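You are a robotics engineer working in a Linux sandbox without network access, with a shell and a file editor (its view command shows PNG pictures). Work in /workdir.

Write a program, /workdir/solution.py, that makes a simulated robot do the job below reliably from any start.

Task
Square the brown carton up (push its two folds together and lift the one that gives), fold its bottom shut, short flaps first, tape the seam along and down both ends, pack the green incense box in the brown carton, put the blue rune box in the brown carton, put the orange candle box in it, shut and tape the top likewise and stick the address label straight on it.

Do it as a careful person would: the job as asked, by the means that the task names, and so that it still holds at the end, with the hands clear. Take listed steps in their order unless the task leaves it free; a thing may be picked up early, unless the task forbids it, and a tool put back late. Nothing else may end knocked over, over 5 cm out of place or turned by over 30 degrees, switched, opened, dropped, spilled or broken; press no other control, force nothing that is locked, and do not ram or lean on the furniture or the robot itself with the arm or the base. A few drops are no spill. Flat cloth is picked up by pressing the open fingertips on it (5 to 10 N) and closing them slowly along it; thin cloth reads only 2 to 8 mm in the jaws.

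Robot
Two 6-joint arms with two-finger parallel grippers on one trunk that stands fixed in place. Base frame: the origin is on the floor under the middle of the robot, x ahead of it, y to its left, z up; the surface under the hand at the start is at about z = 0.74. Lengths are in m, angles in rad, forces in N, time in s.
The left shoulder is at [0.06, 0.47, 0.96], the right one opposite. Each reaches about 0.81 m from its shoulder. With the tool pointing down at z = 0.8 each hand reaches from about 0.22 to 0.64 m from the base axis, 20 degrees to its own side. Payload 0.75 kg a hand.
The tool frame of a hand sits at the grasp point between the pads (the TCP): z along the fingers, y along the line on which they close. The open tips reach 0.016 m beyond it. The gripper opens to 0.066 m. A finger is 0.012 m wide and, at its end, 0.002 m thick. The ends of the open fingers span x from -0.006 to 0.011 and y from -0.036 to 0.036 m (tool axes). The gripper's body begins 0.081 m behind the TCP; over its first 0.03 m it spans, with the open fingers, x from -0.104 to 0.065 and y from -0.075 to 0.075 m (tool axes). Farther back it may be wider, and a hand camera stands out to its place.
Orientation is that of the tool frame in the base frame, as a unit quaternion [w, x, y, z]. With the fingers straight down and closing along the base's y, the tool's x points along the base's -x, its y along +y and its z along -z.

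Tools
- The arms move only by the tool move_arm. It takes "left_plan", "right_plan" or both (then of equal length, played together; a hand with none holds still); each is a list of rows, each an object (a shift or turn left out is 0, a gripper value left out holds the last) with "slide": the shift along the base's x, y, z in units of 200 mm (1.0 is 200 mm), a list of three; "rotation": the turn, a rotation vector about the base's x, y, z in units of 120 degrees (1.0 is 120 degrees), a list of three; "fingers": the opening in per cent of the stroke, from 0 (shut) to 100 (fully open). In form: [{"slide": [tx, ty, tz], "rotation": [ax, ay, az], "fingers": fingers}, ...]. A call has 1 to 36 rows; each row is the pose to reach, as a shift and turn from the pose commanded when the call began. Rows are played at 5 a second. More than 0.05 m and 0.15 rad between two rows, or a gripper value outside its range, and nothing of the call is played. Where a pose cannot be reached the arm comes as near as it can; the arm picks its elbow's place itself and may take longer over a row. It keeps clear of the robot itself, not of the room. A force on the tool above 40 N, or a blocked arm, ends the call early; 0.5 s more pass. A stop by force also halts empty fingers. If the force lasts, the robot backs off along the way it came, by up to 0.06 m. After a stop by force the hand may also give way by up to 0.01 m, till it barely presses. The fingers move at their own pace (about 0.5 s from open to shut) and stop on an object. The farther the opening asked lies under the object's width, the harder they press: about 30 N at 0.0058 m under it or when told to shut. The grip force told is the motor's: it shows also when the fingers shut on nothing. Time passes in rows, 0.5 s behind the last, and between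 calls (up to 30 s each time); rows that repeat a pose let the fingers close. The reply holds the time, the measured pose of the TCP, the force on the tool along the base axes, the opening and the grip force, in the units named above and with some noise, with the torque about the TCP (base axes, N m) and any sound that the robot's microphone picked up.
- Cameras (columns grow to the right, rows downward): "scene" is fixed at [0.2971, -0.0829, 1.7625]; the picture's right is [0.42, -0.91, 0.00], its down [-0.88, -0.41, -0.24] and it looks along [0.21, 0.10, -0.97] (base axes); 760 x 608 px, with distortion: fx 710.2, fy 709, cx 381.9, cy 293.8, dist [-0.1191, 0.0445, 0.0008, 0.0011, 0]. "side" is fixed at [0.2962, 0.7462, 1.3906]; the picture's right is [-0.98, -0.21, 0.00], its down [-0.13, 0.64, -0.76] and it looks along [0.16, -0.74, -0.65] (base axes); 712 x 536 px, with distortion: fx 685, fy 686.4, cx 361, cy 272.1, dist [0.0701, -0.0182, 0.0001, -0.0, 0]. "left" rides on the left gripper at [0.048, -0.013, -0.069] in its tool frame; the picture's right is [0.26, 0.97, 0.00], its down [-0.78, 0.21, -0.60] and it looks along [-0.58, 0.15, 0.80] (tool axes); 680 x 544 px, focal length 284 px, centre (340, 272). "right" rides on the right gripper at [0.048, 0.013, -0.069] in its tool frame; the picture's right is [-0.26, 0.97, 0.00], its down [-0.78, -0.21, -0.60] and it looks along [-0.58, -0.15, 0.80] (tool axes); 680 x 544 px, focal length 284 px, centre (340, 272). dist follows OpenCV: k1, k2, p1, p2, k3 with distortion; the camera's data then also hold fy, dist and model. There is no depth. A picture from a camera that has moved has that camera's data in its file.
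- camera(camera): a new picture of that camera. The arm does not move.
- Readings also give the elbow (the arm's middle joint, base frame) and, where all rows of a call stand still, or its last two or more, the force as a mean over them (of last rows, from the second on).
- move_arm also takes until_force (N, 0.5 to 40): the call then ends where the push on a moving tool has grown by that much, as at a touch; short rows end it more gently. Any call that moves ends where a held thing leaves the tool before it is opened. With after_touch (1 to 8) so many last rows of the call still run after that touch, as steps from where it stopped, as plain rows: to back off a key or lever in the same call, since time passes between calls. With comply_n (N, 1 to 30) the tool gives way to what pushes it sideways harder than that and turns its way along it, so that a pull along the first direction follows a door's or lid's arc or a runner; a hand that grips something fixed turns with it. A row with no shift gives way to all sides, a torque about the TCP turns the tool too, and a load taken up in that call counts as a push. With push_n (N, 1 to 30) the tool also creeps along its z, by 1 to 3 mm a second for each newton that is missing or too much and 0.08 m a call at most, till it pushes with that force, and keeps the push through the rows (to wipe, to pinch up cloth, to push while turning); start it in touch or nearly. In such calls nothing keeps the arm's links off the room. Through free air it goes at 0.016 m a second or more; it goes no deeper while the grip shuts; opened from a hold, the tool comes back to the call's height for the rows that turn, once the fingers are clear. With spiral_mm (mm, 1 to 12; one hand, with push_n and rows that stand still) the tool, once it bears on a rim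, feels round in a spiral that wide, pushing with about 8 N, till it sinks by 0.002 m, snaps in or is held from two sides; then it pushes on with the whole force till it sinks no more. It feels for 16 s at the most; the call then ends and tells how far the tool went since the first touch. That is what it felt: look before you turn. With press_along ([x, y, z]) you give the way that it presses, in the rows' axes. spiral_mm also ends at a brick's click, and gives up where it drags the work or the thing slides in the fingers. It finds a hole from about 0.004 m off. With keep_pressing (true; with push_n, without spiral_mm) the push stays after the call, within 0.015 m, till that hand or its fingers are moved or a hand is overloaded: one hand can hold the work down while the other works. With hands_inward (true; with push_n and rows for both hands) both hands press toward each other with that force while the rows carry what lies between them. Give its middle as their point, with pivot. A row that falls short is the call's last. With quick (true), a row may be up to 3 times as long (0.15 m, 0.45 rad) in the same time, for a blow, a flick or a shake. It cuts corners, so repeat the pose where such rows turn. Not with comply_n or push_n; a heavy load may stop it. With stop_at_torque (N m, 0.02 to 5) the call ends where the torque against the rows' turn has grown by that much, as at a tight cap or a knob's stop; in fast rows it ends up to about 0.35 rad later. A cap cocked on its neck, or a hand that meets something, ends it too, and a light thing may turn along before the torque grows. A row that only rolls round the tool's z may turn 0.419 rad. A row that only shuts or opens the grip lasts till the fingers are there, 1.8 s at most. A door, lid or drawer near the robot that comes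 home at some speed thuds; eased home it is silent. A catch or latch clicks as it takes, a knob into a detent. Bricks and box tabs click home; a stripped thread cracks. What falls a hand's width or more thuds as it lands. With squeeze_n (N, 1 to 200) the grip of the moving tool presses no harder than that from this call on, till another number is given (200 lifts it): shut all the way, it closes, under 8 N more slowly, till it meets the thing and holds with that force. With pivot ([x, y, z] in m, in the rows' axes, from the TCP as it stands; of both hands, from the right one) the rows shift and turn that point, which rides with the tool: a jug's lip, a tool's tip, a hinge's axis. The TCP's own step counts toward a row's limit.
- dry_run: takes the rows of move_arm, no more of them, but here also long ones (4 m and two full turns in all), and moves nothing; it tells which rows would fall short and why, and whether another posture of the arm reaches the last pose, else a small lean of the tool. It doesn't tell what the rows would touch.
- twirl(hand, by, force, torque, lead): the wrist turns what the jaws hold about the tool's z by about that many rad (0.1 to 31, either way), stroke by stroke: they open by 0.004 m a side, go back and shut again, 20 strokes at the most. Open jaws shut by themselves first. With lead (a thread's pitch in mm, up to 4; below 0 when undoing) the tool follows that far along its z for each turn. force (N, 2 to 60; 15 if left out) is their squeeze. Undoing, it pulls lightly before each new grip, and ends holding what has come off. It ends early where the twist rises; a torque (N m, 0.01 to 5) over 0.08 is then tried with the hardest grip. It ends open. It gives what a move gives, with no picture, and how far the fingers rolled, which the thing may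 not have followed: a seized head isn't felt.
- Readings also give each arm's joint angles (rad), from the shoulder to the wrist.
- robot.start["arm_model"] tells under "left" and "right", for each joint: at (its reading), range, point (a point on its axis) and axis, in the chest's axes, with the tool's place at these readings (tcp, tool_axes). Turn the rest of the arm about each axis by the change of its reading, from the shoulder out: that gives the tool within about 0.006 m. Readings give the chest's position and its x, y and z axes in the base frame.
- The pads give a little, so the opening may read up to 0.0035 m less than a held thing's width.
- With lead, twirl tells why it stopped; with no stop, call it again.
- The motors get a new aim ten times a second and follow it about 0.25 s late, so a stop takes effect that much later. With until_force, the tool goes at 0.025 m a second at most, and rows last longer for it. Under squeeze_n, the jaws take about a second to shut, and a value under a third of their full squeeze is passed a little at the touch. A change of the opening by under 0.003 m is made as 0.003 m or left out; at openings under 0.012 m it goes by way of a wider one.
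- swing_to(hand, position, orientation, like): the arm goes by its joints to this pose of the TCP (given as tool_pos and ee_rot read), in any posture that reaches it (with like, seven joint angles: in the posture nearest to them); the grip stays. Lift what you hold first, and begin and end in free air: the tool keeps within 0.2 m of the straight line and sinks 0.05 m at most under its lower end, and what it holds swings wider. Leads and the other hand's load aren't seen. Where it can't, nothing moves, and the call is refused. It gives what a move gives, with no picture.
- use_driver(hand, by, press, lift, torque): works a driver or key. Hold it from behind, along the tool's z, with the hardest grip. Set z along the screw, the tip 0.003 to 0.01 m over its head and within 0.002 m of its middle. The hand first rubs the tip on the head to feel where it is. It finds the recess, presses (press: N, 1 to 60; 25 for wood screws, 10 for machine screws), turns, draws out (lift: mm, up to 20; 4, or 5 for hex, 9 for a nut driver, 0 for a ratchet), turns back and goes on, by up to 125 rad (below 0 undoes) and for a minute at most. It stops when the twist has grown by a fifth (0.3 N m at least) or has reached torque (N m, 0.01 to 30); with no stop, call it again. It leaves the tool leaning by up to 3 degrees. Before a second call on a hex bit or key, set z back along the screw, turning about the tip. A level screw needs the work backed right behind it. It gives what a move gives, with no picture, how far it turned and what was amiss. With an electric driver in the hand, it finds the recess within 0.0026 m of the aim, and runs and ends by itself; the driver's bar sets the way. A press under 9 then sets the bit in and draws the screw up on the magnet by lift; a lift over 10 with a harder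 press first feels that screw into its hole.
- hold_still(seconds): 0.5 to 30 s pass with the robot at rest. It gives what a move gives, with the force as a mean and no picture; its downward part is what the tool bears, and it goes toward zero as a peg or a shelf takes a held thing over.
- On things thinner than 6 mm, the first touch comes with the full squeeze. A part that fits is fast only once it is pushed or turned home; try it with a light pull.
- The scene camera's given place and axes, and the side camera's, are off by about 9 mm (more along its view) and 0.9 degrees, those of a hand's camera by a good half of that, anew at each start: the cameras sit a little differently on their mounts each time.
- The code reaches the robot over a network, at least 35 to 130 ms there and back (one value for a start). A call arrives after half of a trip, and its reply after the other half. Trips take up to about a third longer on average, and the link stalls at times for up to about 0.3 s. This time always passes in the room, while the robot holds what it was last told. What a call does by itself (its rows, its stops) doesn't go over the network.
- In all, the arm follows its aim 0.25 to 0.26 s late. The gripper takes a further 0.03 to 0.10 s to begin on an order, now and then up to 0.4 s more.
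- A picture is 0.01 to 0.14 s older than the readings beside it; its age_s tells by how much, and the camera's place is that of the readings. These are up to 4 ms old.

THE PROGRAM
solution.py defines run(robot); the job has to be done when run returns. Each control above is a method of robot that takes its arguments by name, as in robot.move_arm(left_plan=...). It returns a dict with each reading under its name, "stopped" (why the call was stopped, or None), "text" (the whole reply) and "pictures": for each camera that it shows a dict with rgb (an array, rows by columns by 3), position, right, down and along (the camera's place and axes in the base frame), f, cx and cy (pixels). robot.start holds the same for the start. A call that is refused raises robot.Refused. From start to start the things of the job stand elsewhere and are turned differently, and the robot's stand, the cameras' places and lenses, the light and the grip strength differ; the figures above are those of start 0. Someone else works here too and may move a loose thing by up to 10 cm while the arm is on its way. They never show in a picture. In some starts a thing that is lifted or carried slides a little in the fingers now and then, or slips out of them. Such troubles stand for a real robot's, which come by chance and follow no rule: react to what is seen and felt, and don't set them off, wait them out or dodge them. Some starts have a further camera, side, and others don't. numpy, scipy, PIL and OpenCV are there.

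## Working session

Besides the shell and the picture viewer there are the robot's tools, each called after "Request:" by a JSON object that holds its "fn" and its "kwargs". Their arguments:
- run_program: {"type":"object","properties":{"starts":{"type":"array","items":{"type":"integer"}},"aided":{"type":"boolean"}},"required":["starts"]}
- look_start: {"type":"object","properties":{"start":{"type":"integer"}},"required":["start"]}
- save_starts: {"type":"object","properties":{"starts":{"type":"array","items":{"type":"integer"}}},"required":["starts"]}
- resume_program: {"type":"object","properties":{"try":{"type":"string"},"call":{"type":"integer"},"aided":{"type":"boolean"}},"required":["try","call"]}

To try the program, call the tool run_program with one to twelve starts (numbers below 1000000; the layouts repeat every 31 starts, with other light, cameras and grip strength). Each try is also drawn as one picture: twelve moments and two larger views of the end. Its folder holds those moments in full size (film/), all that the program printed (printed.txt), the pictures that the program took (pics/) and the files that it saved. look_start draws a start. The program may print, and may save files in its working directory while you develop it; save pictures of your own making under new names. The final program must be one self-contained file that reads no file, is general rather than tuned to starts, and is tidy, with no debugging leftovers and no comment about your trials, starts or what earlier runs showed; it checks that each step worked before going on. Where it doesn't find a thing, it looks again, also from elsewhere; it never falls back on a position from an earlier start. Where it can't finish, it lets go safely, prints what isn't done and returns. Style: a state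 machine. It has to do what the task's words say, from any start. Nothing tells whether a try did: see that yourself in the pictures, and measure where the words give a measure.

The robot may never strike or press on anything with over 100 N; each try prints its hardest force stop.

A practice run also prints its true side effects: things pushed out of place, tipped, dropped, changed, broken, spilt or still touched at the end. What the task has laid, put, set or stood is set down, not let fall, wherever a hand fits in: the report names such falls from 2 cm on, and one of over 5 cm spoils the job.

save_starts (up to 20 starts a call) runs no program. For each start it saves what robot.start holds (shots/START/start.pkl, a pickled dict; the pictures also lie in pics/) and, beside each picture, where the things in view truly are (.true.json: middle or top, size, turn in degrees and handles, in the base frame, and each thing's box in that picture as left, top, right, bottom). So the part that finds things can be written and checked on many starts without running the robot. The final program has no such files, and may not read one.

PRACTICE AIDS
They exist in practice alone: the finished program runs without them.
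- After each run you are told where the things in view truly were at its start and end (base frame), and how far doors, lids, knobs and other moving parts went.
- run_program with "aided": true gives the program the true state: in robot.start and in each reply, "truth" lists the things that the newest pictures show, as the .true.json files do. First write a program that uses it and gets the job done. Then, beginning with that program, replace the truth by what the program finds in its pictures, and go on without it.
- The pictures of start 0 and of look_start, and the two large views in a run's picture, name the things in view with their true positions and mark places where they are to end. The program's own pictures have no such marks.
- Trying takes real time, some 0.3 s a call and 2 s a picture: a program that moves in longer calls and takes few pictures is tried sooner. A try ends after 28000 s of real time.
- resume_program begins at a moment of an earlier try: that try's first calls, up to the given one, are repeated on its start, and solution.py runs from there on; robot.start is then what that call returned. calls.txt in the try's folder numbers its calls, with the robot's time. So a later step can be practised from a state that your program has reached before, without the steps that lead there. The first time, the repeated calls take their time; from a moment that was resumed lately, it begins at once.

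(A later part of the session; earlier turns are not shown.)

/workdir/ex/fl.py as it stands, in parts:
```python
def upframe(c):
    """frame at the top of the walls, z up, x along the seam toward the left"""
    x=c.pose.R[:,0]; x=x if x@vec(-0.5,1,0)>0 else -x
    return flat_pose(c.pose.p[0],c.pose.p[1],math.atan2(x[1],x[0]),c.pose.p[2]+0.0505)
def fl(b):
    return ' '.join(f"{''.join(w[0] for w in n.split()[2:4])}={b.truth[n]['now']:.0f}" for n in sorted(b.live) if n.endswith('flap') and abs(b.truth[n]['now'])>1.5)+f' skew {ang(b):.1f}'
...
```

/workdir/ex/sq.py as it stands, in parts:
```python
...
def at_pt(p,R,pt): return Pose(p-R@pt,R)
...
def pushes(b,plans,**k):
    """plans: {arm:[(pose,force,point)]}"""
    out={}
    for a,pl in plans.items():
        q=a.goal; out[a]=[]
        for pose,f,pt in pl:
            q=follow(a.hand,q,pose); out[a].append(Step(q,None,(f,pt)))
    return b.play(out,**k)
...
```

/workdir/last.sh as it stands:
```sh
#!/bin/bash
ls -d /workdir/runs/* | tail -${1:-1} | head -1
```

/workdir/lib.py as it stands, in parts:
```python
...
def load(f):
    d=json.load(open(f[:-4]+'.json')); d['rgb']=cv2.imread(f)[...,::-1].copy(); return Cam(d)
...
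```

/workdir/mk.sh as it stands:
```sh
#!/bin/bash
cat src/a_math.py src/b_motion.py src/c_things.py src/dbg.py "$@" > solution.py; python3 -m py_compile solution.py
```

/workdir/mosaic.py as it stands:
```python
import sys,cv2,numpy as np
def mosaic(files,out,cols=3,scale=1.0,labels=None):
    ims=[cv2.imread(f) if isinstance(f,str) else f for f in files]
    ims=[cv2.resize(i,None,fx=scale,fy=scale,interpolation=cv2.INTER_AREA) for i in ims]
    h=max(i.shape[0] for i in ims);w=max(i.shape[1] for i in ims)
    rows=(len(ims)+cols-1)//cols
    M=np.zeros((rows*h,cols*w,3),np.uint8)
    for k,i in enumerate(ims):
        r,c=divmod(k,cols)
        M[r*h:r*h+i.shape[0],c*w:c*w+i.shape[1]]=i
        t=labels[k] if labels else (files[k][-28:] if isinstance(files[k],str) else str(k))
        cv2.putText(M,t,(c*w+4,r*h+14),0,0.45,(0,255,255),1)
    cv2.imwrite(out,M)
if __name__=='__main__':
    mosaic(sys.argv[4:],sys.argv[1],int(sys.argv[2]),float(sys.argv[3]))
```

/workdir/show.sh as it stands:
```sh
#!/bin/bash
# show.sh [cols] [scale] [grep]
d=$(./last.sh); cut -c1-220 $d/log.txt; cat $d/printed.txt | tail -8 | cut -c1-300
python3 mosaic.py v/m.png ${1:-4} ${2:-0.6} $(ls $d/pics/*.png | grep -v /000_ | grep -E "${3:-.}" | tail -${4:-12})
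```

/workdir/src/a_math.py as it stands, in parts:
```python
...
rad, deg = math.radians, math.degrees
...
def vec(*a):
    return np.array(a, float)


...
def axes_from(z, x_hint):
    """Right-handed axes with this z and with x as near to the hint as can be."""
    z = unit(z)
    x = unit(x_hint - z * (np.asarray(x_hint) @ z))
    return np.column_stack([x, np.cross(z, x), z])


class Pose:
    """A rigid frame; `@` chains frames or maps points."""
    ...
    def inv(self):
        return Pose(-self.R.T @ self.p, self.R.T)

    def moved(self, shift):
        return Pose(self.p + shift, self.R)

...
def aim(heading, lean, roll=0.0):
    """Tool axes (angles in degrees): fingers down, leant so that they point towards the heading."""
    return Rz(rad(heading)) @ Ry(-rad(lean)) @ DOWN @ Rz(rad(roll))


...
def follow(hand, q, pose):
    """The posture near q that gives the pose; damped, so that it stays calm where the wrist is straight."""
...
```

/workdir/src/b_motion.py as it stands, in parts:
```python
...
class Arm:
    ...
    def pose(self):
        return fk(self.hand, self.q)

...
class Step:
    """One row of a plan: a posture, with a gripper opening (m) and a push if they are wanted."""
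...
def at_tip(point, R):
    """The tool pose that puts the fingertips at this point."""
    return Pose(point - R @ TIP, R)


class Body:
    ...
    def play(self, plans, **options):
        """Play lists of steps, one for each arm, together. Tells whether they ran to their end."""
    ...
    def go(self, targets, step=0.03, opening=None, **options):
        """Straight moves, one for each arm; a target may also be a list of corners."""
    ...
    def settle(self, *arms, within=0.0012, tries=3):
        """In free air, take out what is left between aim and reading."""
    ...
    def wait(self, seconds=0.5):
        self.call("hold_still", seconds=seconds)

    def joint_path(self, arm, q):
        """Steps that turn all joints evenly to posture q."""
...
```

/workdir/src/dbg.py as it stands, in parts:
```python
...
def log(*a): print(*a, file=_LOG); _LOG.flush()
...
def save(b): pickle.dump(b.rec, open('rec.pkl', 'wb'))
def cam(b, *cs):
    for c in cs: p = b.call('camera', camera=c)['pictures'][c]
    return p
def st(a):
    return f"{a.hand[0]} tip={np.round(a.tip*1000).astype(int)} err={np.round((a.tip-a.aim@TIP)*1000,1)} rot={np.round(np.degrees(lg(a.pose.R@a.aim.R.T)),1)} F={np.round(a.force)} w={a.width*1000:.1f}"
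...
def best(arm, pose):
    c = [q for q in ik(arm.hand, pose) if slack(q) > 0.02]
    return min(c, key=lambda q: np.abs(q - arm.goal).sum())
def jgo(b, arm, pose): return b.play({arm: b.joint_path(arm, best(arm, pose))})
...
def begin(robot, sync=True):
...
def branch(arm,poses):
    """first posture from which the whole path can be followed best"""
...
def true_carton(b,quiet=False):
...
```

Request:
{"fn": "resume_program", "kwargs": {"try": "031_start6", "call": 80, "aided": true}}

```text
start 6: the program ran to its end; ended at 131 s after 23 calls; force stops 0; side effects: none; picture: runs/033_start6/film.png
truly, at the start (base frame, m): brown carton middle [0.465, 0.035, 0.742], turned -90.0 degrees; green incense box middle [0.488, 0.293, 0.762], turned -78.0 degrees; brown carton inside top [0.42, 0.035, 0.818], turned -90.0 degrees; blue rune box middle [0.417, -0.432, 0.765], turned -78.0 degrees; orange candle box middle [0.508, -0.388, 0.774], turned -67.0 degrees; address label middle [0.622, 0.315, 0.824], turned -81.0 degrees; brown carton back bottom flap middle [0.376, -0.115, 0.751], turned to 0.0 degrees (shut 90.0, open 0.0); brown carton left bottom flap middle [0.38, 0.07, 0.748], turned to 0.0 degrees (shut 90.0, open 0.0); brown carton front bottom flap middle [0.376, 0.035, 0.742], turned to 0.0 degrees (shut 90.0, open 0.0); brown carton back wall middle [0.465, -0.115, 0.751], turned to 178.0 degrees (shut 90.0, open 0.0); brown carton left wall middle [0.465, 0.07, 0.748], turned to 2.0 degrees (shut 90.0, open 0.0); brown carton left top flap middle [0.55, 0.07, 0.748], turned to 0.0 degrees (shut 90.0, open 0.0); brown carton back top flap middle [0.554, -0.115, 0.751], turned to 0.0 degrees (shut 90.0, open 0.0); brown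 carton front top flap middle [0.554, 0.035, 0.742], turned to 0.0 degrees (shut 90.0, open 0.0); order board middle [0.587, 0.309, 0.744], turned -81.0 degrees
truly, at the end (base frame, m): brown carton middle [0.384, -0.013, 0.866], turned -58.0 degrees; green incense box middle [0.488, 0.293, 0.762], turned -78.0 degrees; brown carton inside top [0.449, 0.027, 0.911], turned -58.0 degrees; blue rune box middle [0.417, -0.432, 0.765], turned -78.0 degrees; orange candle box middle [0.508, -0.388, 0.774], turned -67.0 degrees; address label middle [0.622, 0.315, 0.824], turned -81.0 degrees; brown carton back bottom flap middle [0.517, 0.063, 0.955], turned to 1.2 degrees (shut 90.0, open 0.0); brown carton front bottom flap middle [0.385, -0.013, 0.955], turned to 0.9 degrees (shut 90.0, open 0.0); brown carton left bottom flap middle [0.406, 0.093, 0.936], turned to 52.6 degrees (shut 90.0, open 0.0); brown carton back wall middle [0.517, 0.063, 0.866], turned to 92.4 degrees (shut 90.0, open 0.0); brown carton right bottom flap middle [0.495, -0.044, 0.936], turned to 52.8 degrees (shut 90.0, open 0.0); brown carton left wall middle [0.391, 0.12, 0.866], turned to 87.6 degrees (shut 90.0, open 0.0); brown carton right wall middle [0.51, -0.07, 0.866], turned to 87.6 degrees (shut 90.0, open 0.0); brown carton back top flap middle [0.517, 0.063, 0.778], turned to 1.1 degrees (shut 90.0, open 0.0); brown carton left top flap middle [0.391, 0.12, 0.782], turned to 0.0 degrees (shut 90.0, open 0.0); brown carton front top flap middle [0.383, -0.014, 0.778], turned to -1.1 degrees (shut 90.0, open 0.0)
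truly, parts that move: brown carton back bottom flap turns from 90 (shut) to 0 (open) degrees: 0 at the start, -0.4 to 4.4 on the way, 1.2 at the end; brown carton left bottom flap turns from 90 (shut) to 0 (open) degrees: 0 at the start, 0 to 53 on the way, 52.6 at the end; brown carton front bottom flap turns from 90 (shut) to 0 (open) degrees: 0 at the start, -1.3 to 4.3 on the way, 0.9 at the end; brown carton back wall turns from 90 (shut) to 0 (open) degrees: 178 at the start, 90.1 to 178 on the way, 92.4 at the end; brown carton left wall turns from 90 (shut) to 0 (open) degrees: 2 at the start, 2 to 89.9 on the way, 87.6 at the end; brown carton left top flap turns from 90 (shut) to 0 (open) degrees: 0 at the start, 0 to 0 on the way, 0 at the end; brown carton back top flap turns from 90 (shut) to 0 (open) degrees: 0 at the start, -0.4 to 9.9 on the way, 1.1 at the end; brown carton front top flap turns from 90 (shut) to 0 (open) degrees: 0 at the start, -2.2 to 2 on the way, -1.1 at the end
```

```bash
cd /workdir && ./show.sh 4 0.6 side 8
```

```text
#4 TC [422.   2. 866.] head 93.3 z [ 0. -0. -1.] skew 87.0 rms 1.3 lb=53 rb=53
left branch slack 0.52 err 0.0001 [ 34.  40.  47.  38.  67. -59.] [ 40.  30.  82.  48.  44. -75.]
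right branch slack 0.82 err 0.0001 [ 65.   8.  98. -28.  35.  40.] [ 46.  23.  95.  44.  28. -60.]
at 20 bb=4 fb=4 lb=53 rb=53 skew 89.9
 l tip=[506  36 979] err=[26.4 21.7  5.5] rot=[-0.2 -1.8  2.8] F=[19. -3.  2.] w=0.0
    r tip=[344  -2 972] err=[-20.6   9.6  -1.1] rot=[-0.3  0.7  2. ] F=[-13.  -9.   2.] w=0.0
    #10 C=[0.347, -0.003, 0.866] yaw -80.0 tilt 90 bbf=4 fbf=4 lbf=52 lw=89 rbf=53 rw=89 
at 45 bb=4 fb=4 lb=53 rb=53 skew 89.9
 l tip=[510  54 980] err=[51.6 40.2 18.8] rot=[-0.9 -3.6  5.9] F=[24.  1.  7.] w=0.0
    r tip=[350   8 965] err=[-36.1  18.6   3.6] rot=[-0.3  0.7  3.9] F=[-20. -14.   6.] w=0.0
    #12 C=[0.355, 0.0, 0.866] yaw -74.0 tilt 90 bbf=4 fbf=4 lbf=52 lw=89 rbf=53 rw=89 
14 STOP stopped in row 4 (left hand): the arm was blocked; the commanded pose is now the measured one
at 70 bb=4 bt=4 fb=4 lb=53 rb=53 skew 89.9
 l tip=[520  70 982] err=[0. 0. 0.] rot=[0. 0. 0.] F=[-2.  2. -0.] w=0.0
    r tip=[365  13 965] err=[0. 0. 0.] rot=[0. 0. 0.] F=[5. 4. 2.] w=0.0
    #14 C=[0.37, 0.004, 0.867] yaw -69.0 tilt 90 bbf=4 btf=4 fbf=4 lbf=52 lw=89 rbf=53 rw=89 
16 STOP stopped in row 5 (left hand): the arm was blocked; the commanded pose is now the measured one
at 95 bb=4 bt=6 fb=4 lb=53 rb=53 skew 89.9
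 l tip=[523  72 981] err=[0. 0. 0.] rot=[0. 0. 0.] F=[-2.  1. -1.] w=0.0
    r tip=[369  13 965] err=[0. 0. 0.] rot=[0. 0. 0.] F=[-2. -3.  0.] w=0.0
    #16 C=[0.374, 0.004, 0.867] yaw -68.0 tilt 90 bbf=4 btf=5 fbf=4 lbf=52 lw=89 rbf=53 rw=89 
18 STOP stopped in row 5 (left hand): the arm was blocked; the commanded pose is now the measured one
at 110 bb=4 bt=10 fb=4 ft=-2 lb=53 rb=53 skew 89.7
 l tip=[533  75 982] err=[0. 0. 0.] rot=[0. 0. 0.] F=[ 3. -0.  0.] w=0.0
    r tip=[376  16 965] err=[0. 0. 0.] rot=[0. 0. 0.] F=[-2. -3.  1.] w=0.0
    #18 C=[0.381, 0.007, 0.866] yaw -68.0 tilt 90 bbf=4 btf=9 fbf=4 ftf=-2 lbf=52 lw=89 rbf=52 rw=89 
20 STOP stopped in row 5 (left hand): the arm was blocked; the commanded pose is now the measured one
  rest bb=4 bt=6 fb=4 lb=53 rb=53 skew 89.8
#23 TC [451.  25. 866.] head 122.2 z [-0.  0. -1.] skew 87.6 rms 1.5 lb=53 rb=53
```

View /workdir/v/m.png

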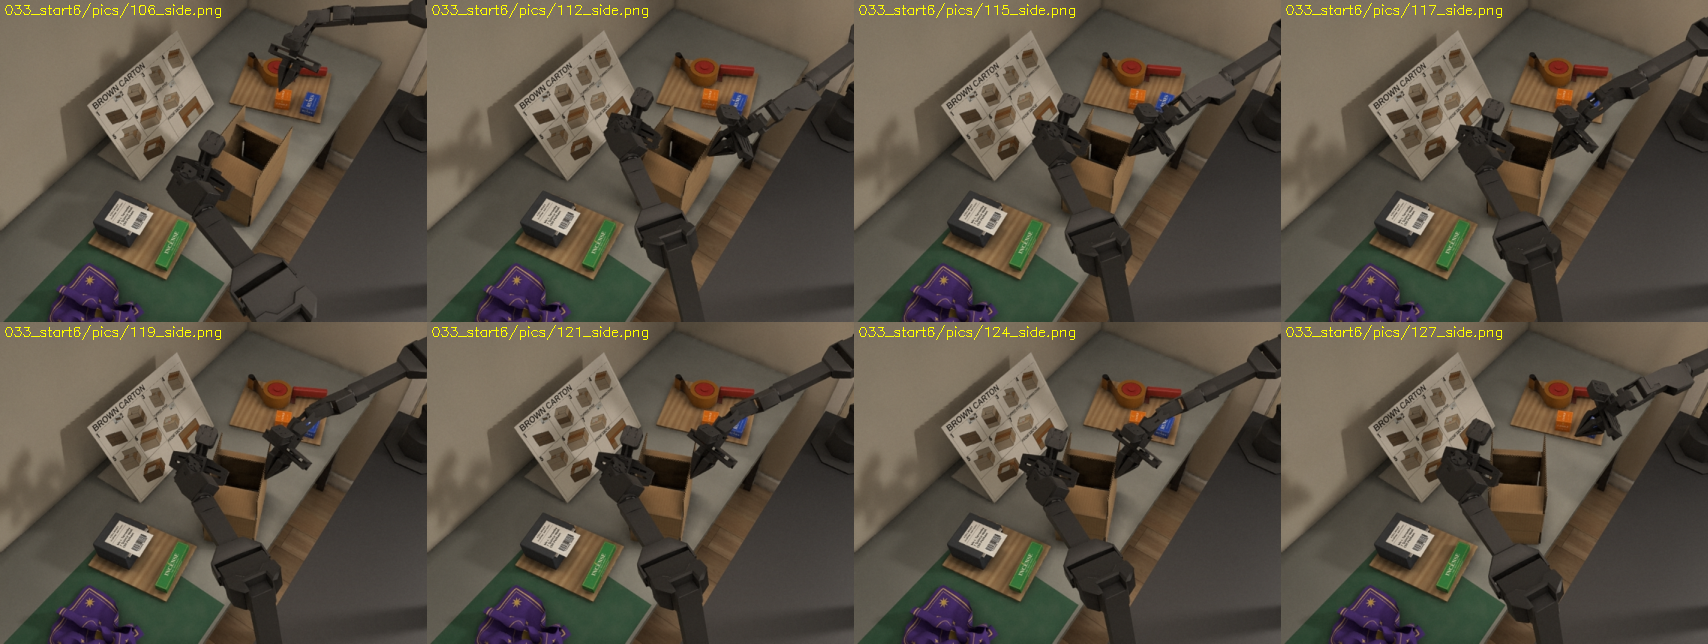

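```bash
cd /workdir && cat > ex/e18.py <<'E'
def run(robot):
    b=begin(robot); L,R=b.left,b.right
    CAM=Pose((0.048,0.013,-0.069),np.column_stack([[-0.26,0.97,0],[-0.78,-0.21,-0.60],[-0.58,-0.15,0.80]]))
    u,s,vt=np.linalg.svd(CAM.R); CAM.R=u@vt
    T=Pose((0.40,0.06,0.98),aim(-90,0))
    view=Pose((0.40,-0.22,1.04),axes_from(Y,X))
    jgo(b,R,view@CAM.inv()); b.play({R:[Step(R.goal,0.066)]}); b.settle(R)
    out=[]
    for roll,op in((0,0.066),(90,0.066),(0,0.0),(-90,0.0)):
        st_=b.joint_path(L,best(L,Pose(T.p,aim(-90,0,roll)))); st_[0].opening=op; b.play({L:st_}); b.settle(L); b.wait(1)
        p=cam(b,'right'); out.append((p['rgb'],L.pose.p,L.pose.R,(R.pose@CAM).p,(R.pose@CAM).R,p['f']))
    pickle.dump(out,open('hand.pkl','wb'))
E
./mk.sh ex/e18.py
```

```text
(no output)
```

Request:
{"fn": "run_program", "kwargs": {"starts": [6]}}

```text
start 6: the program ran to its end; ended at 34 s after 25 calls; force stops 0; side effects: none; picture: runs/034_start6/film.png
truly, at the start (base frame, m): brown carton middle [0.465, 0.035, 0.742], turned -90.0 degrees; green incense box middle [0.488, 0.293, 0.762], turned -78.0 degrees; brown carton inside top [0.42, 0.035, 0.818], turned -90.0 degrees; blue rune box middle [0.417, -0.432, 0.765], turned -78.0 degrees; orange candle box middle [0.508, -0.388, 0.774], turned -67.0 degrees; address label middle [0.622, 0.315, 0.824], turned -81.0 degrees; brown carton back bottom flap middle [0.376, -0.115, 0.751], turned to 0.0 degrees (shut 90.0, open 0.0); brown carton left bottom flap middle [0.38, 0.07, 0.748], turned to 0.0 degrees (shut 90.0, open 0.0); brown carton front bottom flap middle [0.376, 0.035, 0.742], turned to 0.0 degrees (shut 90.0, open 0.0); brown carton back wall middle [0.465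, -0.115, 0.751], turned to 178.0 degrees (shut 90.0, open 0.0); brown carton left wall middle [0.465, 0.07, 0.748], turned to 2.0 degrees (shut 90.0, open 0.0); brown carton left top flap middle [0.55, 0.07, 0.748], turned to 0.0 degrees (shut 90.0, open 0.0); brown carton back top flap middle [0.554, -0.115, 0.751], turned to 0.0 degrees (shut 90.0, open 0.0); brown carton front top flap middle [0.554, 0.035, 0.742], turned to 0.0 degrees (shut 90.0, open 0.0); order board middle [0.587, 0.309, 0.744], turned -81.0 degrees
truly, at the end (base frame, m): brown carton middle [0.465, 0.035, 0.742], turned -90.0 degrees; green incense box middle [0.488, 0.293, 0.762], turned -78.0 degrees; brown carton inside top [0.42, 0.035, 0.818], turned -90.0 degrees; blue rune box middle [0.417, -0.432, 0.765], turned -78.0 degrees; orange candle box middle [0.508, -0.388, 0.774], turned -67.0 degrees; address label middle [0.622, 0.315, 0.824], turned -81.0 degrees; brown carton left bottom flap middle [0.38, 0.07, 0.748], turned to 0.0 degrees (shut 90.0, open 0.0); brown carton front bottom flap middle [0.376, 0.035, 0.742], turned to 0.0 degrees (shut 90.0, open 0.0); brown carton left wall middle [0.465, 0.07, 0.748], turned to 2.0 degrees (shut 90.0, open 0.0); brown carton left top flap middle [0.55, 0.07, 0.748], turned to 0.0 degrees (shut 90.0, open 0.0); brown carton front top flap middle [0.554, 0.035, 0.742], turned to 0.0 degrees (shut 90.0, open 0.0); brown carton back bottom flap middle [0.376, -0.115, 0.751], turned to 0.0 degrees (shut 90.0, open 0.0); brown carton back wall middle [0.465, -0.115, 0.751], turned to 178.0 degrees (shut 90.0, open 0.0); brown carton back top flap middle [0.554, -0.115, 0.751], turned to 0.0 degrees (shut 90.0, open 0.0); order board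 middle [0.587, 0.309, 0.744], turned -81.0 degrees; label feeder middle [0.647, 0.319, 0.786], turned -81.0 degrees
truly, parts that move: brown carton back bottom flap turns from 90 (shut) to 0 (open) degrees: 0 at the start, 0 to 0 on the way, 0 at the end; brown carton left bottom flap turns from 90 (shut) to 0 (open) degrees: 0 at the start, 0 to 0 on the way, 0 at the end; brown carton front bottom flap turns from 90 (shut) to 0 (open) degrees: 0 at the start, 0 to 0 on the way, 0 at the end; brown carton back wall turns from 90 (shut) to 0 (open) degrees: 178 at the start, 178 to 178 on the way, 178 at the end; brown carton left wall turns from 90 (shut) to 0 (open) degrees: 2 at the start, 2 to 2 on the way, 2 at the end; brown carton left top flap turns from 90 (shut) to 0 (open) degrees: 0 at the start, 0 to 0 on the way, 0 at the end; brown carton back top flap turns from 90 (shut) to 0 (open) degrees: 0 at the start, 0 to 0 on the way, 0 at the end; brown carton front top flap turns from 90 (shut) to 0 (open) degrees: 0 at the start, 0 to 0 on the way, 0 at the end
```

```bash
cd /workdir && cat > an9.py <<'E'
import pickle,sys,subprocess
exec(open('src/a_math.py').read())
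d=subprocess.check_output('./last.sh').decode().strip()
tiles=[]
for (rgb,p,R,cp,cR,f),ax in zip(pickle.load(open(d+'/hand.pkl','rb')),(1,0,1,0)):
    T=Pose(p,R); C=Pose(cp,cR).inv()
    s=2.0; a,z=np.meshgrid(np.arange(-120,120,1/s),np.arange(-230,40,1/s))
    P=np.zeros(a.shape+(3,)); P[...,ax]=a/1e3; P[...,2]=z/1e3
    Q=C@(T@P); u=Q[...,0]/Q[...,2]*f+340; v=Q[...,1]/Q[...,2]*f+272
    im=cv2.remap(rgb,u.astype('f'),v.astype('f'),cv2.INTER_CUBIC); im=(255*(im/255.)**0.55).astype('u1')
    for k in range(-120,120,20): im[::4,int((k+120)*s)]=(255,255,0) if k else (255,0,0)
    for k in range(-220,40,20): im[int((k+230)*s),::4]=(255,255,0) if k else (255,0,0)
    tiles.append(im)
cv2.imwrite('v/m.png',np.hstack(tiles)[...,::-1])
E
python3 an9.py
```

```text
(no output)
```

View /workdir/v/m.png

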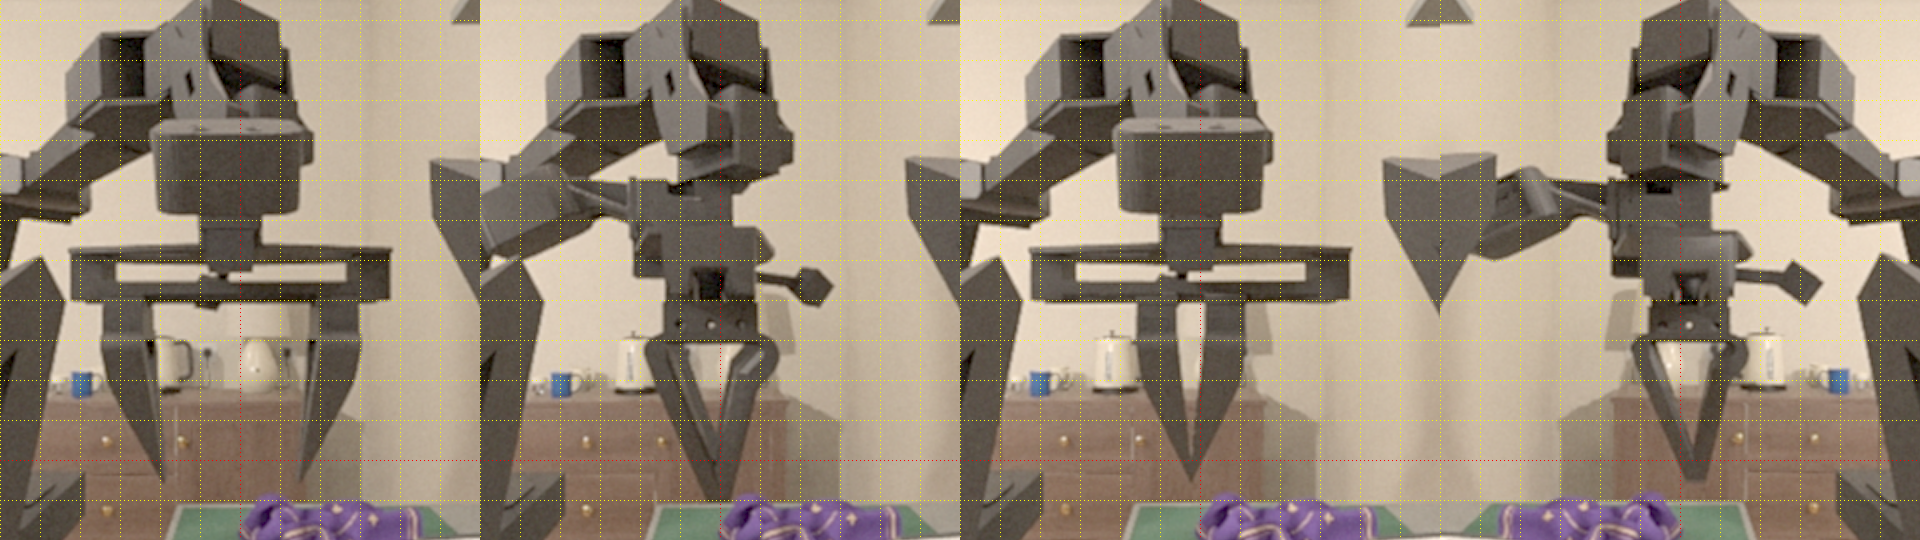

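```bash
cd /workdir && cat > ex/fold.py <<'E'
def fold(b,U,lam=50):
    L,R=b.left,b.right; A=(L,R)
    LOW=vec(0.004,-0.034,0.016); UP=vec(0.004,0.034,0.016); MID=vec(0.004,0,0.016)
    def short(s,f,y,r=0.055):
        t=rad(f); return vec(s*(0.11-r*math.sin(t)+0.0035*math.cos(t)),y,-0.0033+r*math.cos(t)+0.0035*math.sin(t)),vec(-s*math.cos(t),0,-math.sin(t))
    def long_(s,f,x,r=0.058):
        t=rad(f); return vec(x,s*(0.075-r*math.sin(t)+0.0035*math.cos(t)),0.0008+r*math.cos(t)+0.0035*math.sin(t)),vec(0,-s*math.cos(t),-math.sin(t))
    def at(pn,Rt,pt,F): return at_pt(U@pn[0],U.R@Rt,pt),U.R@pn[1]*F,pt
    def ls(f,F,rho=15,y=-0.026): return at(short(1,f,y),aim(180,lam,rho),LOW,F)
    def rs(f,F): return at(short(-1,f,0.018),aim(0,np.interp(f,[0,90],[45,30])),MID,F)
    for a,g,op in((L,ls,0.066),(R,rs,0)):
        q=branch(a,[g(-25,0)[0].moved(Z*0.05),g(0,0)[0],g(90,0)[0]]+([ls(90,0,75)[0]] if a is L else [])); st_=b.joint_path(a,q); st_[0].opening=op; b.play({a:st_})
    b.go({L:ls(-25,0)[0],R:rs(-25,0)[0]}); b.settle(L,R); cam(b,'side')
    def r_(n): log(n,fl(b)); log('    ',st(L)); log('    ',st(R)); true_carton(b)
    fs=np.arange(-20,91,7.3); Fs=np.interp(fs,[-8,10,90],[0,2.5,6])
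    pushes(b,{L:[ls(f,F) for f,F in zip(fs,Fs)]+[ls(90,10)],R:[rs(f,F) for f,F in zip(fs,Fs)]+[rs(90,10)]}); r_('short'); cam(b,'side')
    for r0,r1 in((15,45),(45,72)):
        pushes(b,{L:[ls(90,12,rho,np.interp(rho,[15,72],[-0.026,-0.016])) for rho in np.linspace(r0,r1,7)[1:]]}); r_('roll%d'%r1); cam(b,'side')
    def ll(f,rho,F): return at(long_(-1,f,0.025),aim(180,lam,rho),UP,F)
    pushes(b,{L:[ll(f,rho,3) for f,rho in zip(np.linspace(38,48,7),np.linspace(66,30,7))]}); r_('unroll'); cam(b,'side')
    pushes(b,{L:[ll(f,rho,F) for f,rho,F in zip(np.linspace(52,90,7),np.linspace(25,-8,7),np.linspace(4,10,7))]}); r_('flat'); cam(b,'side')
    hold=lambda w:at(long_(-1,90,0.025,0.055),aim(180,lam,-8),vec(0.004,w/2+0.001,0.016),12)
    q=L.goal; pl=[]
    for w in np.linspace(0.066,0,8)[1:]:
        h=hold(w); q=follow('left',q,h[0]); pl.append(Step(q,w,h[1:]))
    b.play({L:pl}); r_('closed')
    def rl(f,F): return at(long_(1,f,-0.02),aim(np.interp(f,[0,80],[-50,-25]),np.interp(f,[0,80],[50,40])),MID,F)
    b.go({R:[R.aim.moved(Z*0.1),rl(-20,0)[0].moved(Z*0.05),rl(-20,0)[0]]}); r_('ready'); cam(b,'side')
    fs=np.arange(-14,91,7.4); Fs=np.interp(fs,[-8,10,90],[0,2.5,8])
    pushes(b,{R:[rl(f,F) for f,F in list(zip(fs,Fs))[:8]]}); r_('half')
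    pushes(b,{R:[rl(f,F) for f,F in list(zip(fs,Fs))[8:]]+[rl(90,10)]}); r_('near'); cam(b,'side')
    b.go({a:a.aim.moved(Z*0.06) for a in A},0.01); r_('up')
    b.go({a:at_tip(vec(0.35,0.25*a.side,1.04),aim(-50*a.side,10)) for a in A}); cam(b,'side','scene'); true_carton(b)
E
cat > ex/e19.py <<'E'
def run(robot):
    b=begin(robot); L,R=b.left,b.right
    cam(b,'side','scene'); U=upframe(true_carton(b))
    fold(b,U)
    save(b)
E
./mk.sh ex/sq.py ex/fl.py ex/fold.py ex/e19.py
```

```text
(no output)
```

Request:
{"fn": "resume_program", "kwargs": {"try": "030_start6", "call": 53, "aided": true}}

```text
start 6: the program ran to its end; ended at 116 s after 31 calls; force stops 0; side effects: none; picture: runs/035_start6/film.png
truly, at the start (base frame, m): brown carton middle [0.465, 0.035, 0.742], turned -90.0 degrees; green incense box middle [0.488, 0.293, 0.762], turned -78.0 degrees; brown carton inside top [0.42, 0.035, 0.818], turned -90.0 degrees; blue rune box middle [0.417, -0.432, 0.765], turned -78.0 degrees; orange candle box middle [0.508, -0.388, 0.774], turned -67.0 degrees; address label middle [0.622, 0.315, 0.824], turned -81.0 degrees; brown carton back bottom flap middle [0.376, -0.115, 0.751], turned to 0.0 degrees (shut 90.0, open 0.0); brown carton left bottom flap middle [0.38, 0.07, 0.748], turned to 0.0 degrees (shut 90.0, open 0.0); brown carton front bottom flap middle [0.376, 0.035, 0.742], turned to 0.0 degrees (shut 90.0, open 0.0); brown carton back wall middle [0.465, -0.115, 0.751], turned to 178.0 degrees (shut 90.0, open 0.0); brown carton left wall middle [0.465, 0.07, 0.748], turned to 2.0 degrees (shut 90.0, open 0.0); brown carton left top flap middle [0.55, 0.07, 0.748], turned to 0.0 degrees (shut 90.0, open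 0.0); brown carton back top flap middle [0.554, -0.115, 0.751], turned to 0.0 degrees (shut 90.0, open 0.0); brown carton front top flap middle [0.554, 0.035, 0.742], turned to 0.0 degrees (shut 90.0, open 0.0); order board middle [0.587, 0.309, 0.744], turned -81.0 degrees
truly, at the end (base frame, m): brown carton middle [0.344, -0.129, 0.866], turned -20.0 degrees; green incense box middle [0.488, 0.293, 0.762], turned -78.0 degrees; brown carton inside top [0.371, -0.056, 0.911], turned -20.0 degrees; blue rune box middle [0.417, -0.432, 0.765], turned -78.0 degrees; orange candle box middle [0.508, -0.388, 0.774], turned -67.0 degrees; address label middle [0.622, 0.315, 0.824], turned -81.0 degrees; brown carton front bottom flap middle [0.345, -0.128, 0.955], turned to 1.0 degrees (shut 90.0, open 0.0); brown carton right bottom flap middle [0.514, -0.129, 0.951], turned to -6.5 degrees (shut 90.0, open 0.0); brown carton left bottom flap middle [0.302, -0.043, 0.951], turned to -5.6 degrees (shut 90.0, open 0.0); brown carton back bottom flap middle [0.471, -0.044, 0.955], turned to 1.4 degrees (shut 90.0, open 0.0); brown carton right wall middle [0.512, -0.125, 0.866], turned to 53.1 degrees (shut 90.0, open 0.0); brown carton left wall middle [0.304, -0.046, 0.866], turned to 53.1 degrees (shut 90.0, open 0.0); brown carton front top flap middle [0.344, -0.128, 0.778], turned to 0.3 degrees (shut 90.0, open 0.0); brown carton back wall middle [0.471, -0.043, 0.866], turned to 126.9 degrees (shut 90.0, open 0.0); brown carton right top flap middle [0.512, -0.126, 0.782], turned to -0.4 degrees (shut 90.0, open 0.0); brown carton left top flap middle [0.304, -0.047, 0.782], turned to 1.1 degrees (shut 90.0, open 0.0)
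truly, parts that move: brown carton back bottom flap turns from 90 (shut) to 0 (open) degrees: 0 at the start, 0 to 1.6 on the way, 1.4 at the end; brown carton left bottom flap turns from 90 (shut) to 0 (open) degrees: 0 at the start, -8 to 0 on the way, -5.6 at the end; brown carton front bottom flap turns from 90 (shut) to 0 (open) degrees: 0 at the start, 0 to 1 on the way, 1 at the end; brown carton back wall turns from 90 (shut) to 0 (open) degrees: 178 at the start, 92.6 to 178 on the way, 126.9 at the end; brown carton left wall turns from 90 (shut) to 0 (open) degrees: 2 at the start, 2 to 87.4 on the way, 53.1 at the end; brown carton left top flap turns from 90 (shut) to 0 (open) degrees: 0 at the start, 0 to 1.1 on the way, 1.1 at the end; brown carton back top flap turns from 90 (shut) to 0 (open) degrees: 0 at the start, -0.5 to 1.5 on the way, 1.2 at the end; brown carton front top flap turns from 90 (shut) to 0 (open) degrees: 0 at the start, -0.2 to 0.7 on the way, 0.3 at the end
```

```bash
cd /workdir && cat > crop.py <<'E'
import sys,cv2,numpy as np,glob,subprocess,re
d=subprocess.check_output('./last.sh').decode().strip()
cam=sys.argv[1]; x0,y0,x1,y1=map(int,sys.argv[2].split(',')); cols=int(sys.argv[3]); sc=float(sys.argv[4]); sel=sys.argv[5] if len(sys.argv)>5 else '-12:'
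fs=[f for f in sorted(glob.glob(d+f'/pics/*_{cam}.png')) if '/000_' not in f]
fs=eval(f'fs[{sel}]') if ':' in sel else [fs[int(i)] for i in sel.split(',')]
T=[]
for f in fs:
    im=cv2.imread(f)[y0:y1,x0:x1]; im=cv2.resize(im,None,fx=sc,fy=sc,interpolation=cv2.INTER_CUBIC if sc>1 else cv2.INTER_AREA); im=(255*(im/255.)**0.75).astype('u1')
    cv2.putText(im,f.split('/')[-1][:3],(3,14),0,0.5,(0,255,255),1); T.append(im)
cols=min(cols,len(T))
while len(T)%cols: T.append(T[0]*0)
cv2.imwrite('v/m.png',np.vstack([np.hstack(T[i:i+cols]) for i in range(0,len(T),cols)]))
E
cat > sl.sh <<'E'
#!/bin/bash
d=$(./last.sh); cut -c1-200 $d/log.txt; tail -8 $d/printed.txt | cut -c1-300
[ $# -gt 0 ] && python3 crop.py "$@"
E
chmod +x sl.sh; ./sl.sh side 250,100,580,430 5 1.0 -10:
```

```text
#4 TC [429.   0. 866.] head 91.9 z [-0.  0. -1.] skew 87.4 rms 0.6 lb=-8 rb=-8
left branch slack 0.27 err 0.0000 [ 23.  20.  82.  51.  64. -98.] [  35.   29.   83.   55.   49. -160.]
right branch slack 0.76 err 0.0000 [ 27.  11.  94.  47.  62. -83.] [ 41.  27.  82.  28.  55. -64.]
short lb=-5 rb=-5 skew 35.5
     l tip=[485  57 910] err=[ -0.7   6.7 -15. ] rot=[ 1.7  0.  -0.4] F=[2. 0. 3.] w=65.8
     r tip=[412 -59 905] err=[ -0.6  -5.4 -12.7] rot=[-1.6  0.5  0.2] F=[-7. -8. -1.] w=0.0
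#12 TC [423.  14. 866.] head 133.1 z [-0. -0. -1.] skew 35.5 rms 0.5 lb=-5 rb=-5
roll45 lb=-5 rb=-6 skew 43.7
     l tip=[469  50 915] err=[ -1.6   9.3 -21.8] rot=[ 2.6  0.  -0.9] F=[10. -4. -1.] w=65.8
     r tip=[412 -60 905] err=[ -0.1  -5.8 -13.3] rot=[-1.9  0.4  0.1] F=[-7. -7.  0.] w=0.0
#14 TC [402.  20. 866.] head 147.4 z [-0.  0. -1.] skew 43.7 rms 0.7 lb=-5 rb=-6
roll72 lb=-5 rb=-6 skew 31.7
     l tip=[453  45 921] err=[  0.8   9.7 -21. ] rot=[ 2.5  0.8 -0.3] F=[10. -4. -2.] w=65.8
     r tip=[412 -60 905] err=[ -0.1  -5.7 -13.3] rot=[-1.9  0.3  0.2] F=[-6. -6. -0.] w=0.0
#16 TC [403.   5. 866.] head 147.5 z [-0. -0. -1.] skew 31.7 rms 0.5 lb=-5 rb=-6
unroll lb=-5 rb=-6 skew 31.6
     l tip=[427  37 942] err=[-4.7  1.2 -5. ] rot=[ 0.6  0.  -0.7] F=[ 9. -4. -1.] w=65.8
     r tip=[412 -59 905] err=[ -0.1  -5.5 -13.3] rot=[-1.9  0.4  0.2] F=[-6. -6.  0.] w=0.0
#18 TC [389.   1. 867.] head 161.6 z [ 0.    0.01 -1.  ] skew 31.6 rms 0.7 lb=-5 rb=-6
flat lb=-5 rb=-6 skew 28.6
     l tip=[407  28 909] err=[ -4.8   7.3 -17.2] rot=[ 1.9  1.7 -0.2] F=[-5.  7.  0.] w=65.8
     r tip=[413 -59 905] err=[  0.1  -5.4 -13.2] rot=[-1.9  0.4  0.1] F=[-5. -6.  0.] w=0.0
#20 TC [373. -19. 866.] head -173.1 z [ 0. -0. -1.] skew 28.6 rms 0.7 lb=-5 rb=-6
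closed lb=-5 rb=-6 skew 28.6
     l tip=[443  33 901] err=[ -4.1   7.6 -21.3] rot=[ 2.7  0.9 -0.8] F=[-9.  6.  1.] w=0.0
     r tip=[413 -59 905] err=[  0.2  -5.3 -13.2] rot=[-1.9  0.4  0.1] F=[-4. -5.  0.] w=0.0
#22 TC [375. -19. 867.] head -173.6 z [ 0. -0. -1.] skew 28.6 rms 0.6 lb=-5 rb=-6
ready lb=-6 rb=-6 skew 39.8
     l tip=[444  33 901] err=[ -3.3   7.6 -21.3] rot=[ 2.7  0.9 -0.7] F=[-6.  4.  1.] w=0.0
     r tip=[332 -24 973] err=[ 0.  -1.3  0.5] rot=[-0.1  0.1 -0.2] F=[ 1. -0.  4.] w=0.0
#23 TC [347. -12. 884.] head 153.5 z [ 0.12 -0.58 -0.81] skew 39.8 rms 0.5 lb=-6 rb=-6
half lb=-6 rb=-6 skew 29.4
     l tip=[447  36 901] err=[  0.2  10.7 -21.6] rot=[ 2.8  0.8 -0.4] F=[-5.  4.  2.] w=0.0
     r tip=[397 -29 964] err=[ 9.7 -9.1 -2.5] rot=[-0.5 -0.2 -1.1] F=[-6. -6.  0.] w=0.0
#25 TC [381. -19. 876.] head 177.6 z [ 0.12 -0.4  -0.91] skew 29.4 rms 0.7 lb=-6 rb=-6
near lb=-6 rb=-6 skew 18.2
     l tip=[447  36 901] err=[  0.3  10.5 -21.5] rot=[ 2.8  0.8 -0.4] F=[-4.  5.  1.] w=0.0
     r tip=[411 -27 908] err=[ -2.2  -7.8 -14.3] rot=[-1.7  1.2 -0.1] F=[1. 0. 4.] w=0.0
#26 TC [393. -10. 866.] head 172.8 z [-0.05 -0.4  -0.92] skew 18.2 rms 0.7 lb=-6 rb=-6
up bb=2 lb=-6 rb=-6 skew 18.3
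     l tip=[451  30 980] err=[ 3.8  4.7 -2.4] rot=[ 0.4 -0.1  0.1] F=[-0. -1. -6.] w=0.0
     r tip=[416 -23 981] err=[ 3.5 -4.3 -1. ] rot=[-0.5  0.  -0.9] F=[ 1. -0. -6.] w=0.0
#28 TC [407. -10. 869.] head 156.9 z [-0.08 -0.18 -0.98] skew 18.3 rms 0.5 lb=-6 rb=-6
#31 TC [408. -86. 866.] head 159.8 z [-0. -0. -1.] skew 53.1 rms 0.8 lb=-6 rb=-6
```

View /workdir/v/m.png

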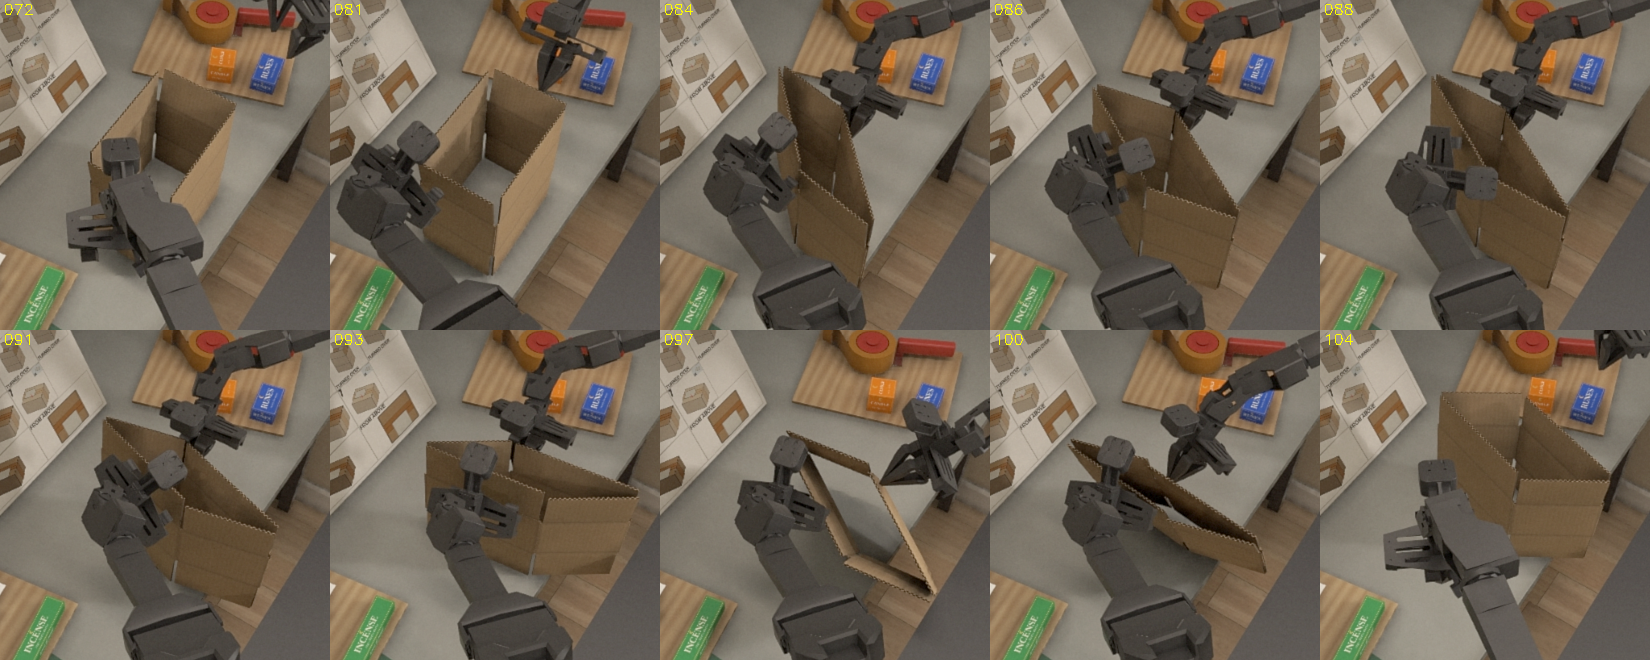

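```bash
cd /workdir && sed -i 's/g(-25,0)\[0\].moved(Z\*0.05),g(0,0)\[0\]/g(25,0)[0].moved(Z*0.05),g(25,0)[0]/; s/L:ls(-25,0)\[0\],R:rs(-25,0)\[0\]/L:ls(35,0)[0],R:rs(35,0)[0]/; s/fs=np.arange(-20,91,7.3); Fs=np.interp(fs,\[-8,10,90\],\[0,2.5,6\])/fs=np.linspace(42,90,8); Fs=np.interp(fs,[50,90],[0,6])/' ex/fold.py && ./mk.sh ex/sq.py ex/fl.py ex/fold.py ex/e19.py
```

```text
(no output)
```

Request:
{"fn": "resume_program", "kwargs": {"try": "031_start6", "call": 80, "aided": true}}

```text
start 6: the program ran to its end; ended at 144 s after 30 calls; force stops 0; side effects: order carton back bottom is still touched; order carton left bottom is still touched; picture: runs/036_start6/film.png
truly, at the start (base frame, m): brown carton middle [0.465, 0.035, 0.742], turned -90.0 degrees; green incense box middle [0.488, 0.293, 0.762], turned -78.0 degrees; brown carton inside top [0.42, 0.035, 0.818], turned -90.0 degrees; blue rune box middle [0.417, -0.432, 0.765], turned -78.0 degrees; orange candle box middle [0.508, -0.388, 0.774], turned -67.0 degrees; address label middle [0.622, 0.315, 0.824], turned -81.0 degrees; brown carton back bottom flap middle [0.376, -0.115, 0.751], turned to 0.0 degrees (shut 90.0, open 0.0); brown carton left bottom flap middle [0.38, 0.07, 0.748], turned to 0.0 degrees (shut 90.0, open 0.0); brown carton front bottom flap middle [0.376, 0.035, 0.742], turned to 0.0 degrees (shut 90.0, open 0.0); brown carton back wall middle [0.465, -0.115, 0.751], turned to 178.0 degrees (shut 90.0, open 0.0); brown carton left wall middle [0.465, 0.07, 0.748], turned to 2.0 degrees (shut 90.0, open 0.0); brown carton left top flap middle [0.55, 0.07, 0.748], turned to 0.0 degrees (shut 90.0, open 0.0); brown carton back top flap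 middle [0.554, -0.115, 0.751], turned to 0.0 degrees (shut 90.0, open 0.0); brown carton front top flap middle [0.554, 0.035, 0.742], turned to 0.0 degrees (shut 90.0, open 0.0); order board middle [0.587, 0.309, 0.744], turned -81.0 degrees
truly, at the end (base frame, m): brown carton middle [0.217, 0.174, 0.96], turned -49.0 degrees; green incense box middle [0.488, 0.293, 0.762], turned -78.0 degrees; brown carton inside top [0.294, 0.195, 0.999], turned -49.0 degrees; blue rune box middle [0.417, -0.432, 0.765], turned -78.0 degrees; orange candle box middle [0.508, -0.388, 0.774], turned -67.0 degrees; address label middle [0.622, 0.315, 0.824], turned -81.0 degrees; brown carton back bottom flap middle [0.376, 0.215, 1.034], turned to -4.8 degrees (shut 90.0, open 0.0); brown carton back wall middle [0.343, 0.262, 0.967], turned to 92.5 degrees (shut 90.0, open 0.0); brown carton left bottom flap middle [0.261, 0.23, 1.054], turned to 76.6 degrees (shut 90.0, open 0.0); brown carton left wall middle [0.225, 0.283, 1.036], turned to 87.5 degrees (shut 90.0, open 0.0); brown carton front bottom flap middle [0.248, 0.125, 1.027], turned to 0.6 degrees (shut 90.0, open 0.0); brown carton back top flap middle [0.311, 0.312, 0.9], turned to 0.2 degrees (shut 90.0, open 0.0); brown carton right bottom flap middle [0.366, 0.104, 0.952], turned to -6.4 degrees (shut 90.0, open 0.0); brown carton right wall middle [0.335, 0.154, 0.89], turned to 87.5 degrees (shut 90.0, open 0.0); brown carton left top flap middle [0.195, 0.33, 0.972], turned to 0.0 degrees (shut 90.0, open 0.0); brown carton front top flap middle [0.185, 0.223, 0.893], turned to -1.3 degrees (shut 90.0, open 0.0)
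truly, parts that move: brown carton back bottom flap turns from 90 (shut) to 0 (open) degrees: 0 at the start, -10.4 to 10.2 on the way, -4.8 at the end; brown carton left bottom flap turns from 90 (shut) to 0 (open) degrees: 0 at the start, 0 to 109.2 on the way, 76.6 at the end; brown carton front bottom flap turns from 90 (shut) to 0 (open) degrees: 0 at the start, -1.5 to 6.8 on the way, 0.6 at the end; brown carton back wall turns from 90 (shut) to 0 (open) degrees: 178 at the start, 91.3 to 178 on the way, 92.5 at the end; brown carton left wall turns from 90 (shut) to 0 (open) degrees: 2 at the start, 2 to 88.7 on the way, 87.5 at the end; brown carton left top flap turns from 90 (shut) to 0 (open) degrees: 0 at the start, 0 to 0 on the way, 0 at the end; brown carton back top flap turns from 90 (shut) to 0 (open) degrees: 0 at the start, -2 to 12.6 on the way, 0.2 at the end; brown carton front top flap turns from 90 (shut) to 0 (open) degrees: 0 at the start, -9.2 to 10.3 on the way, -1.3 at the end
```

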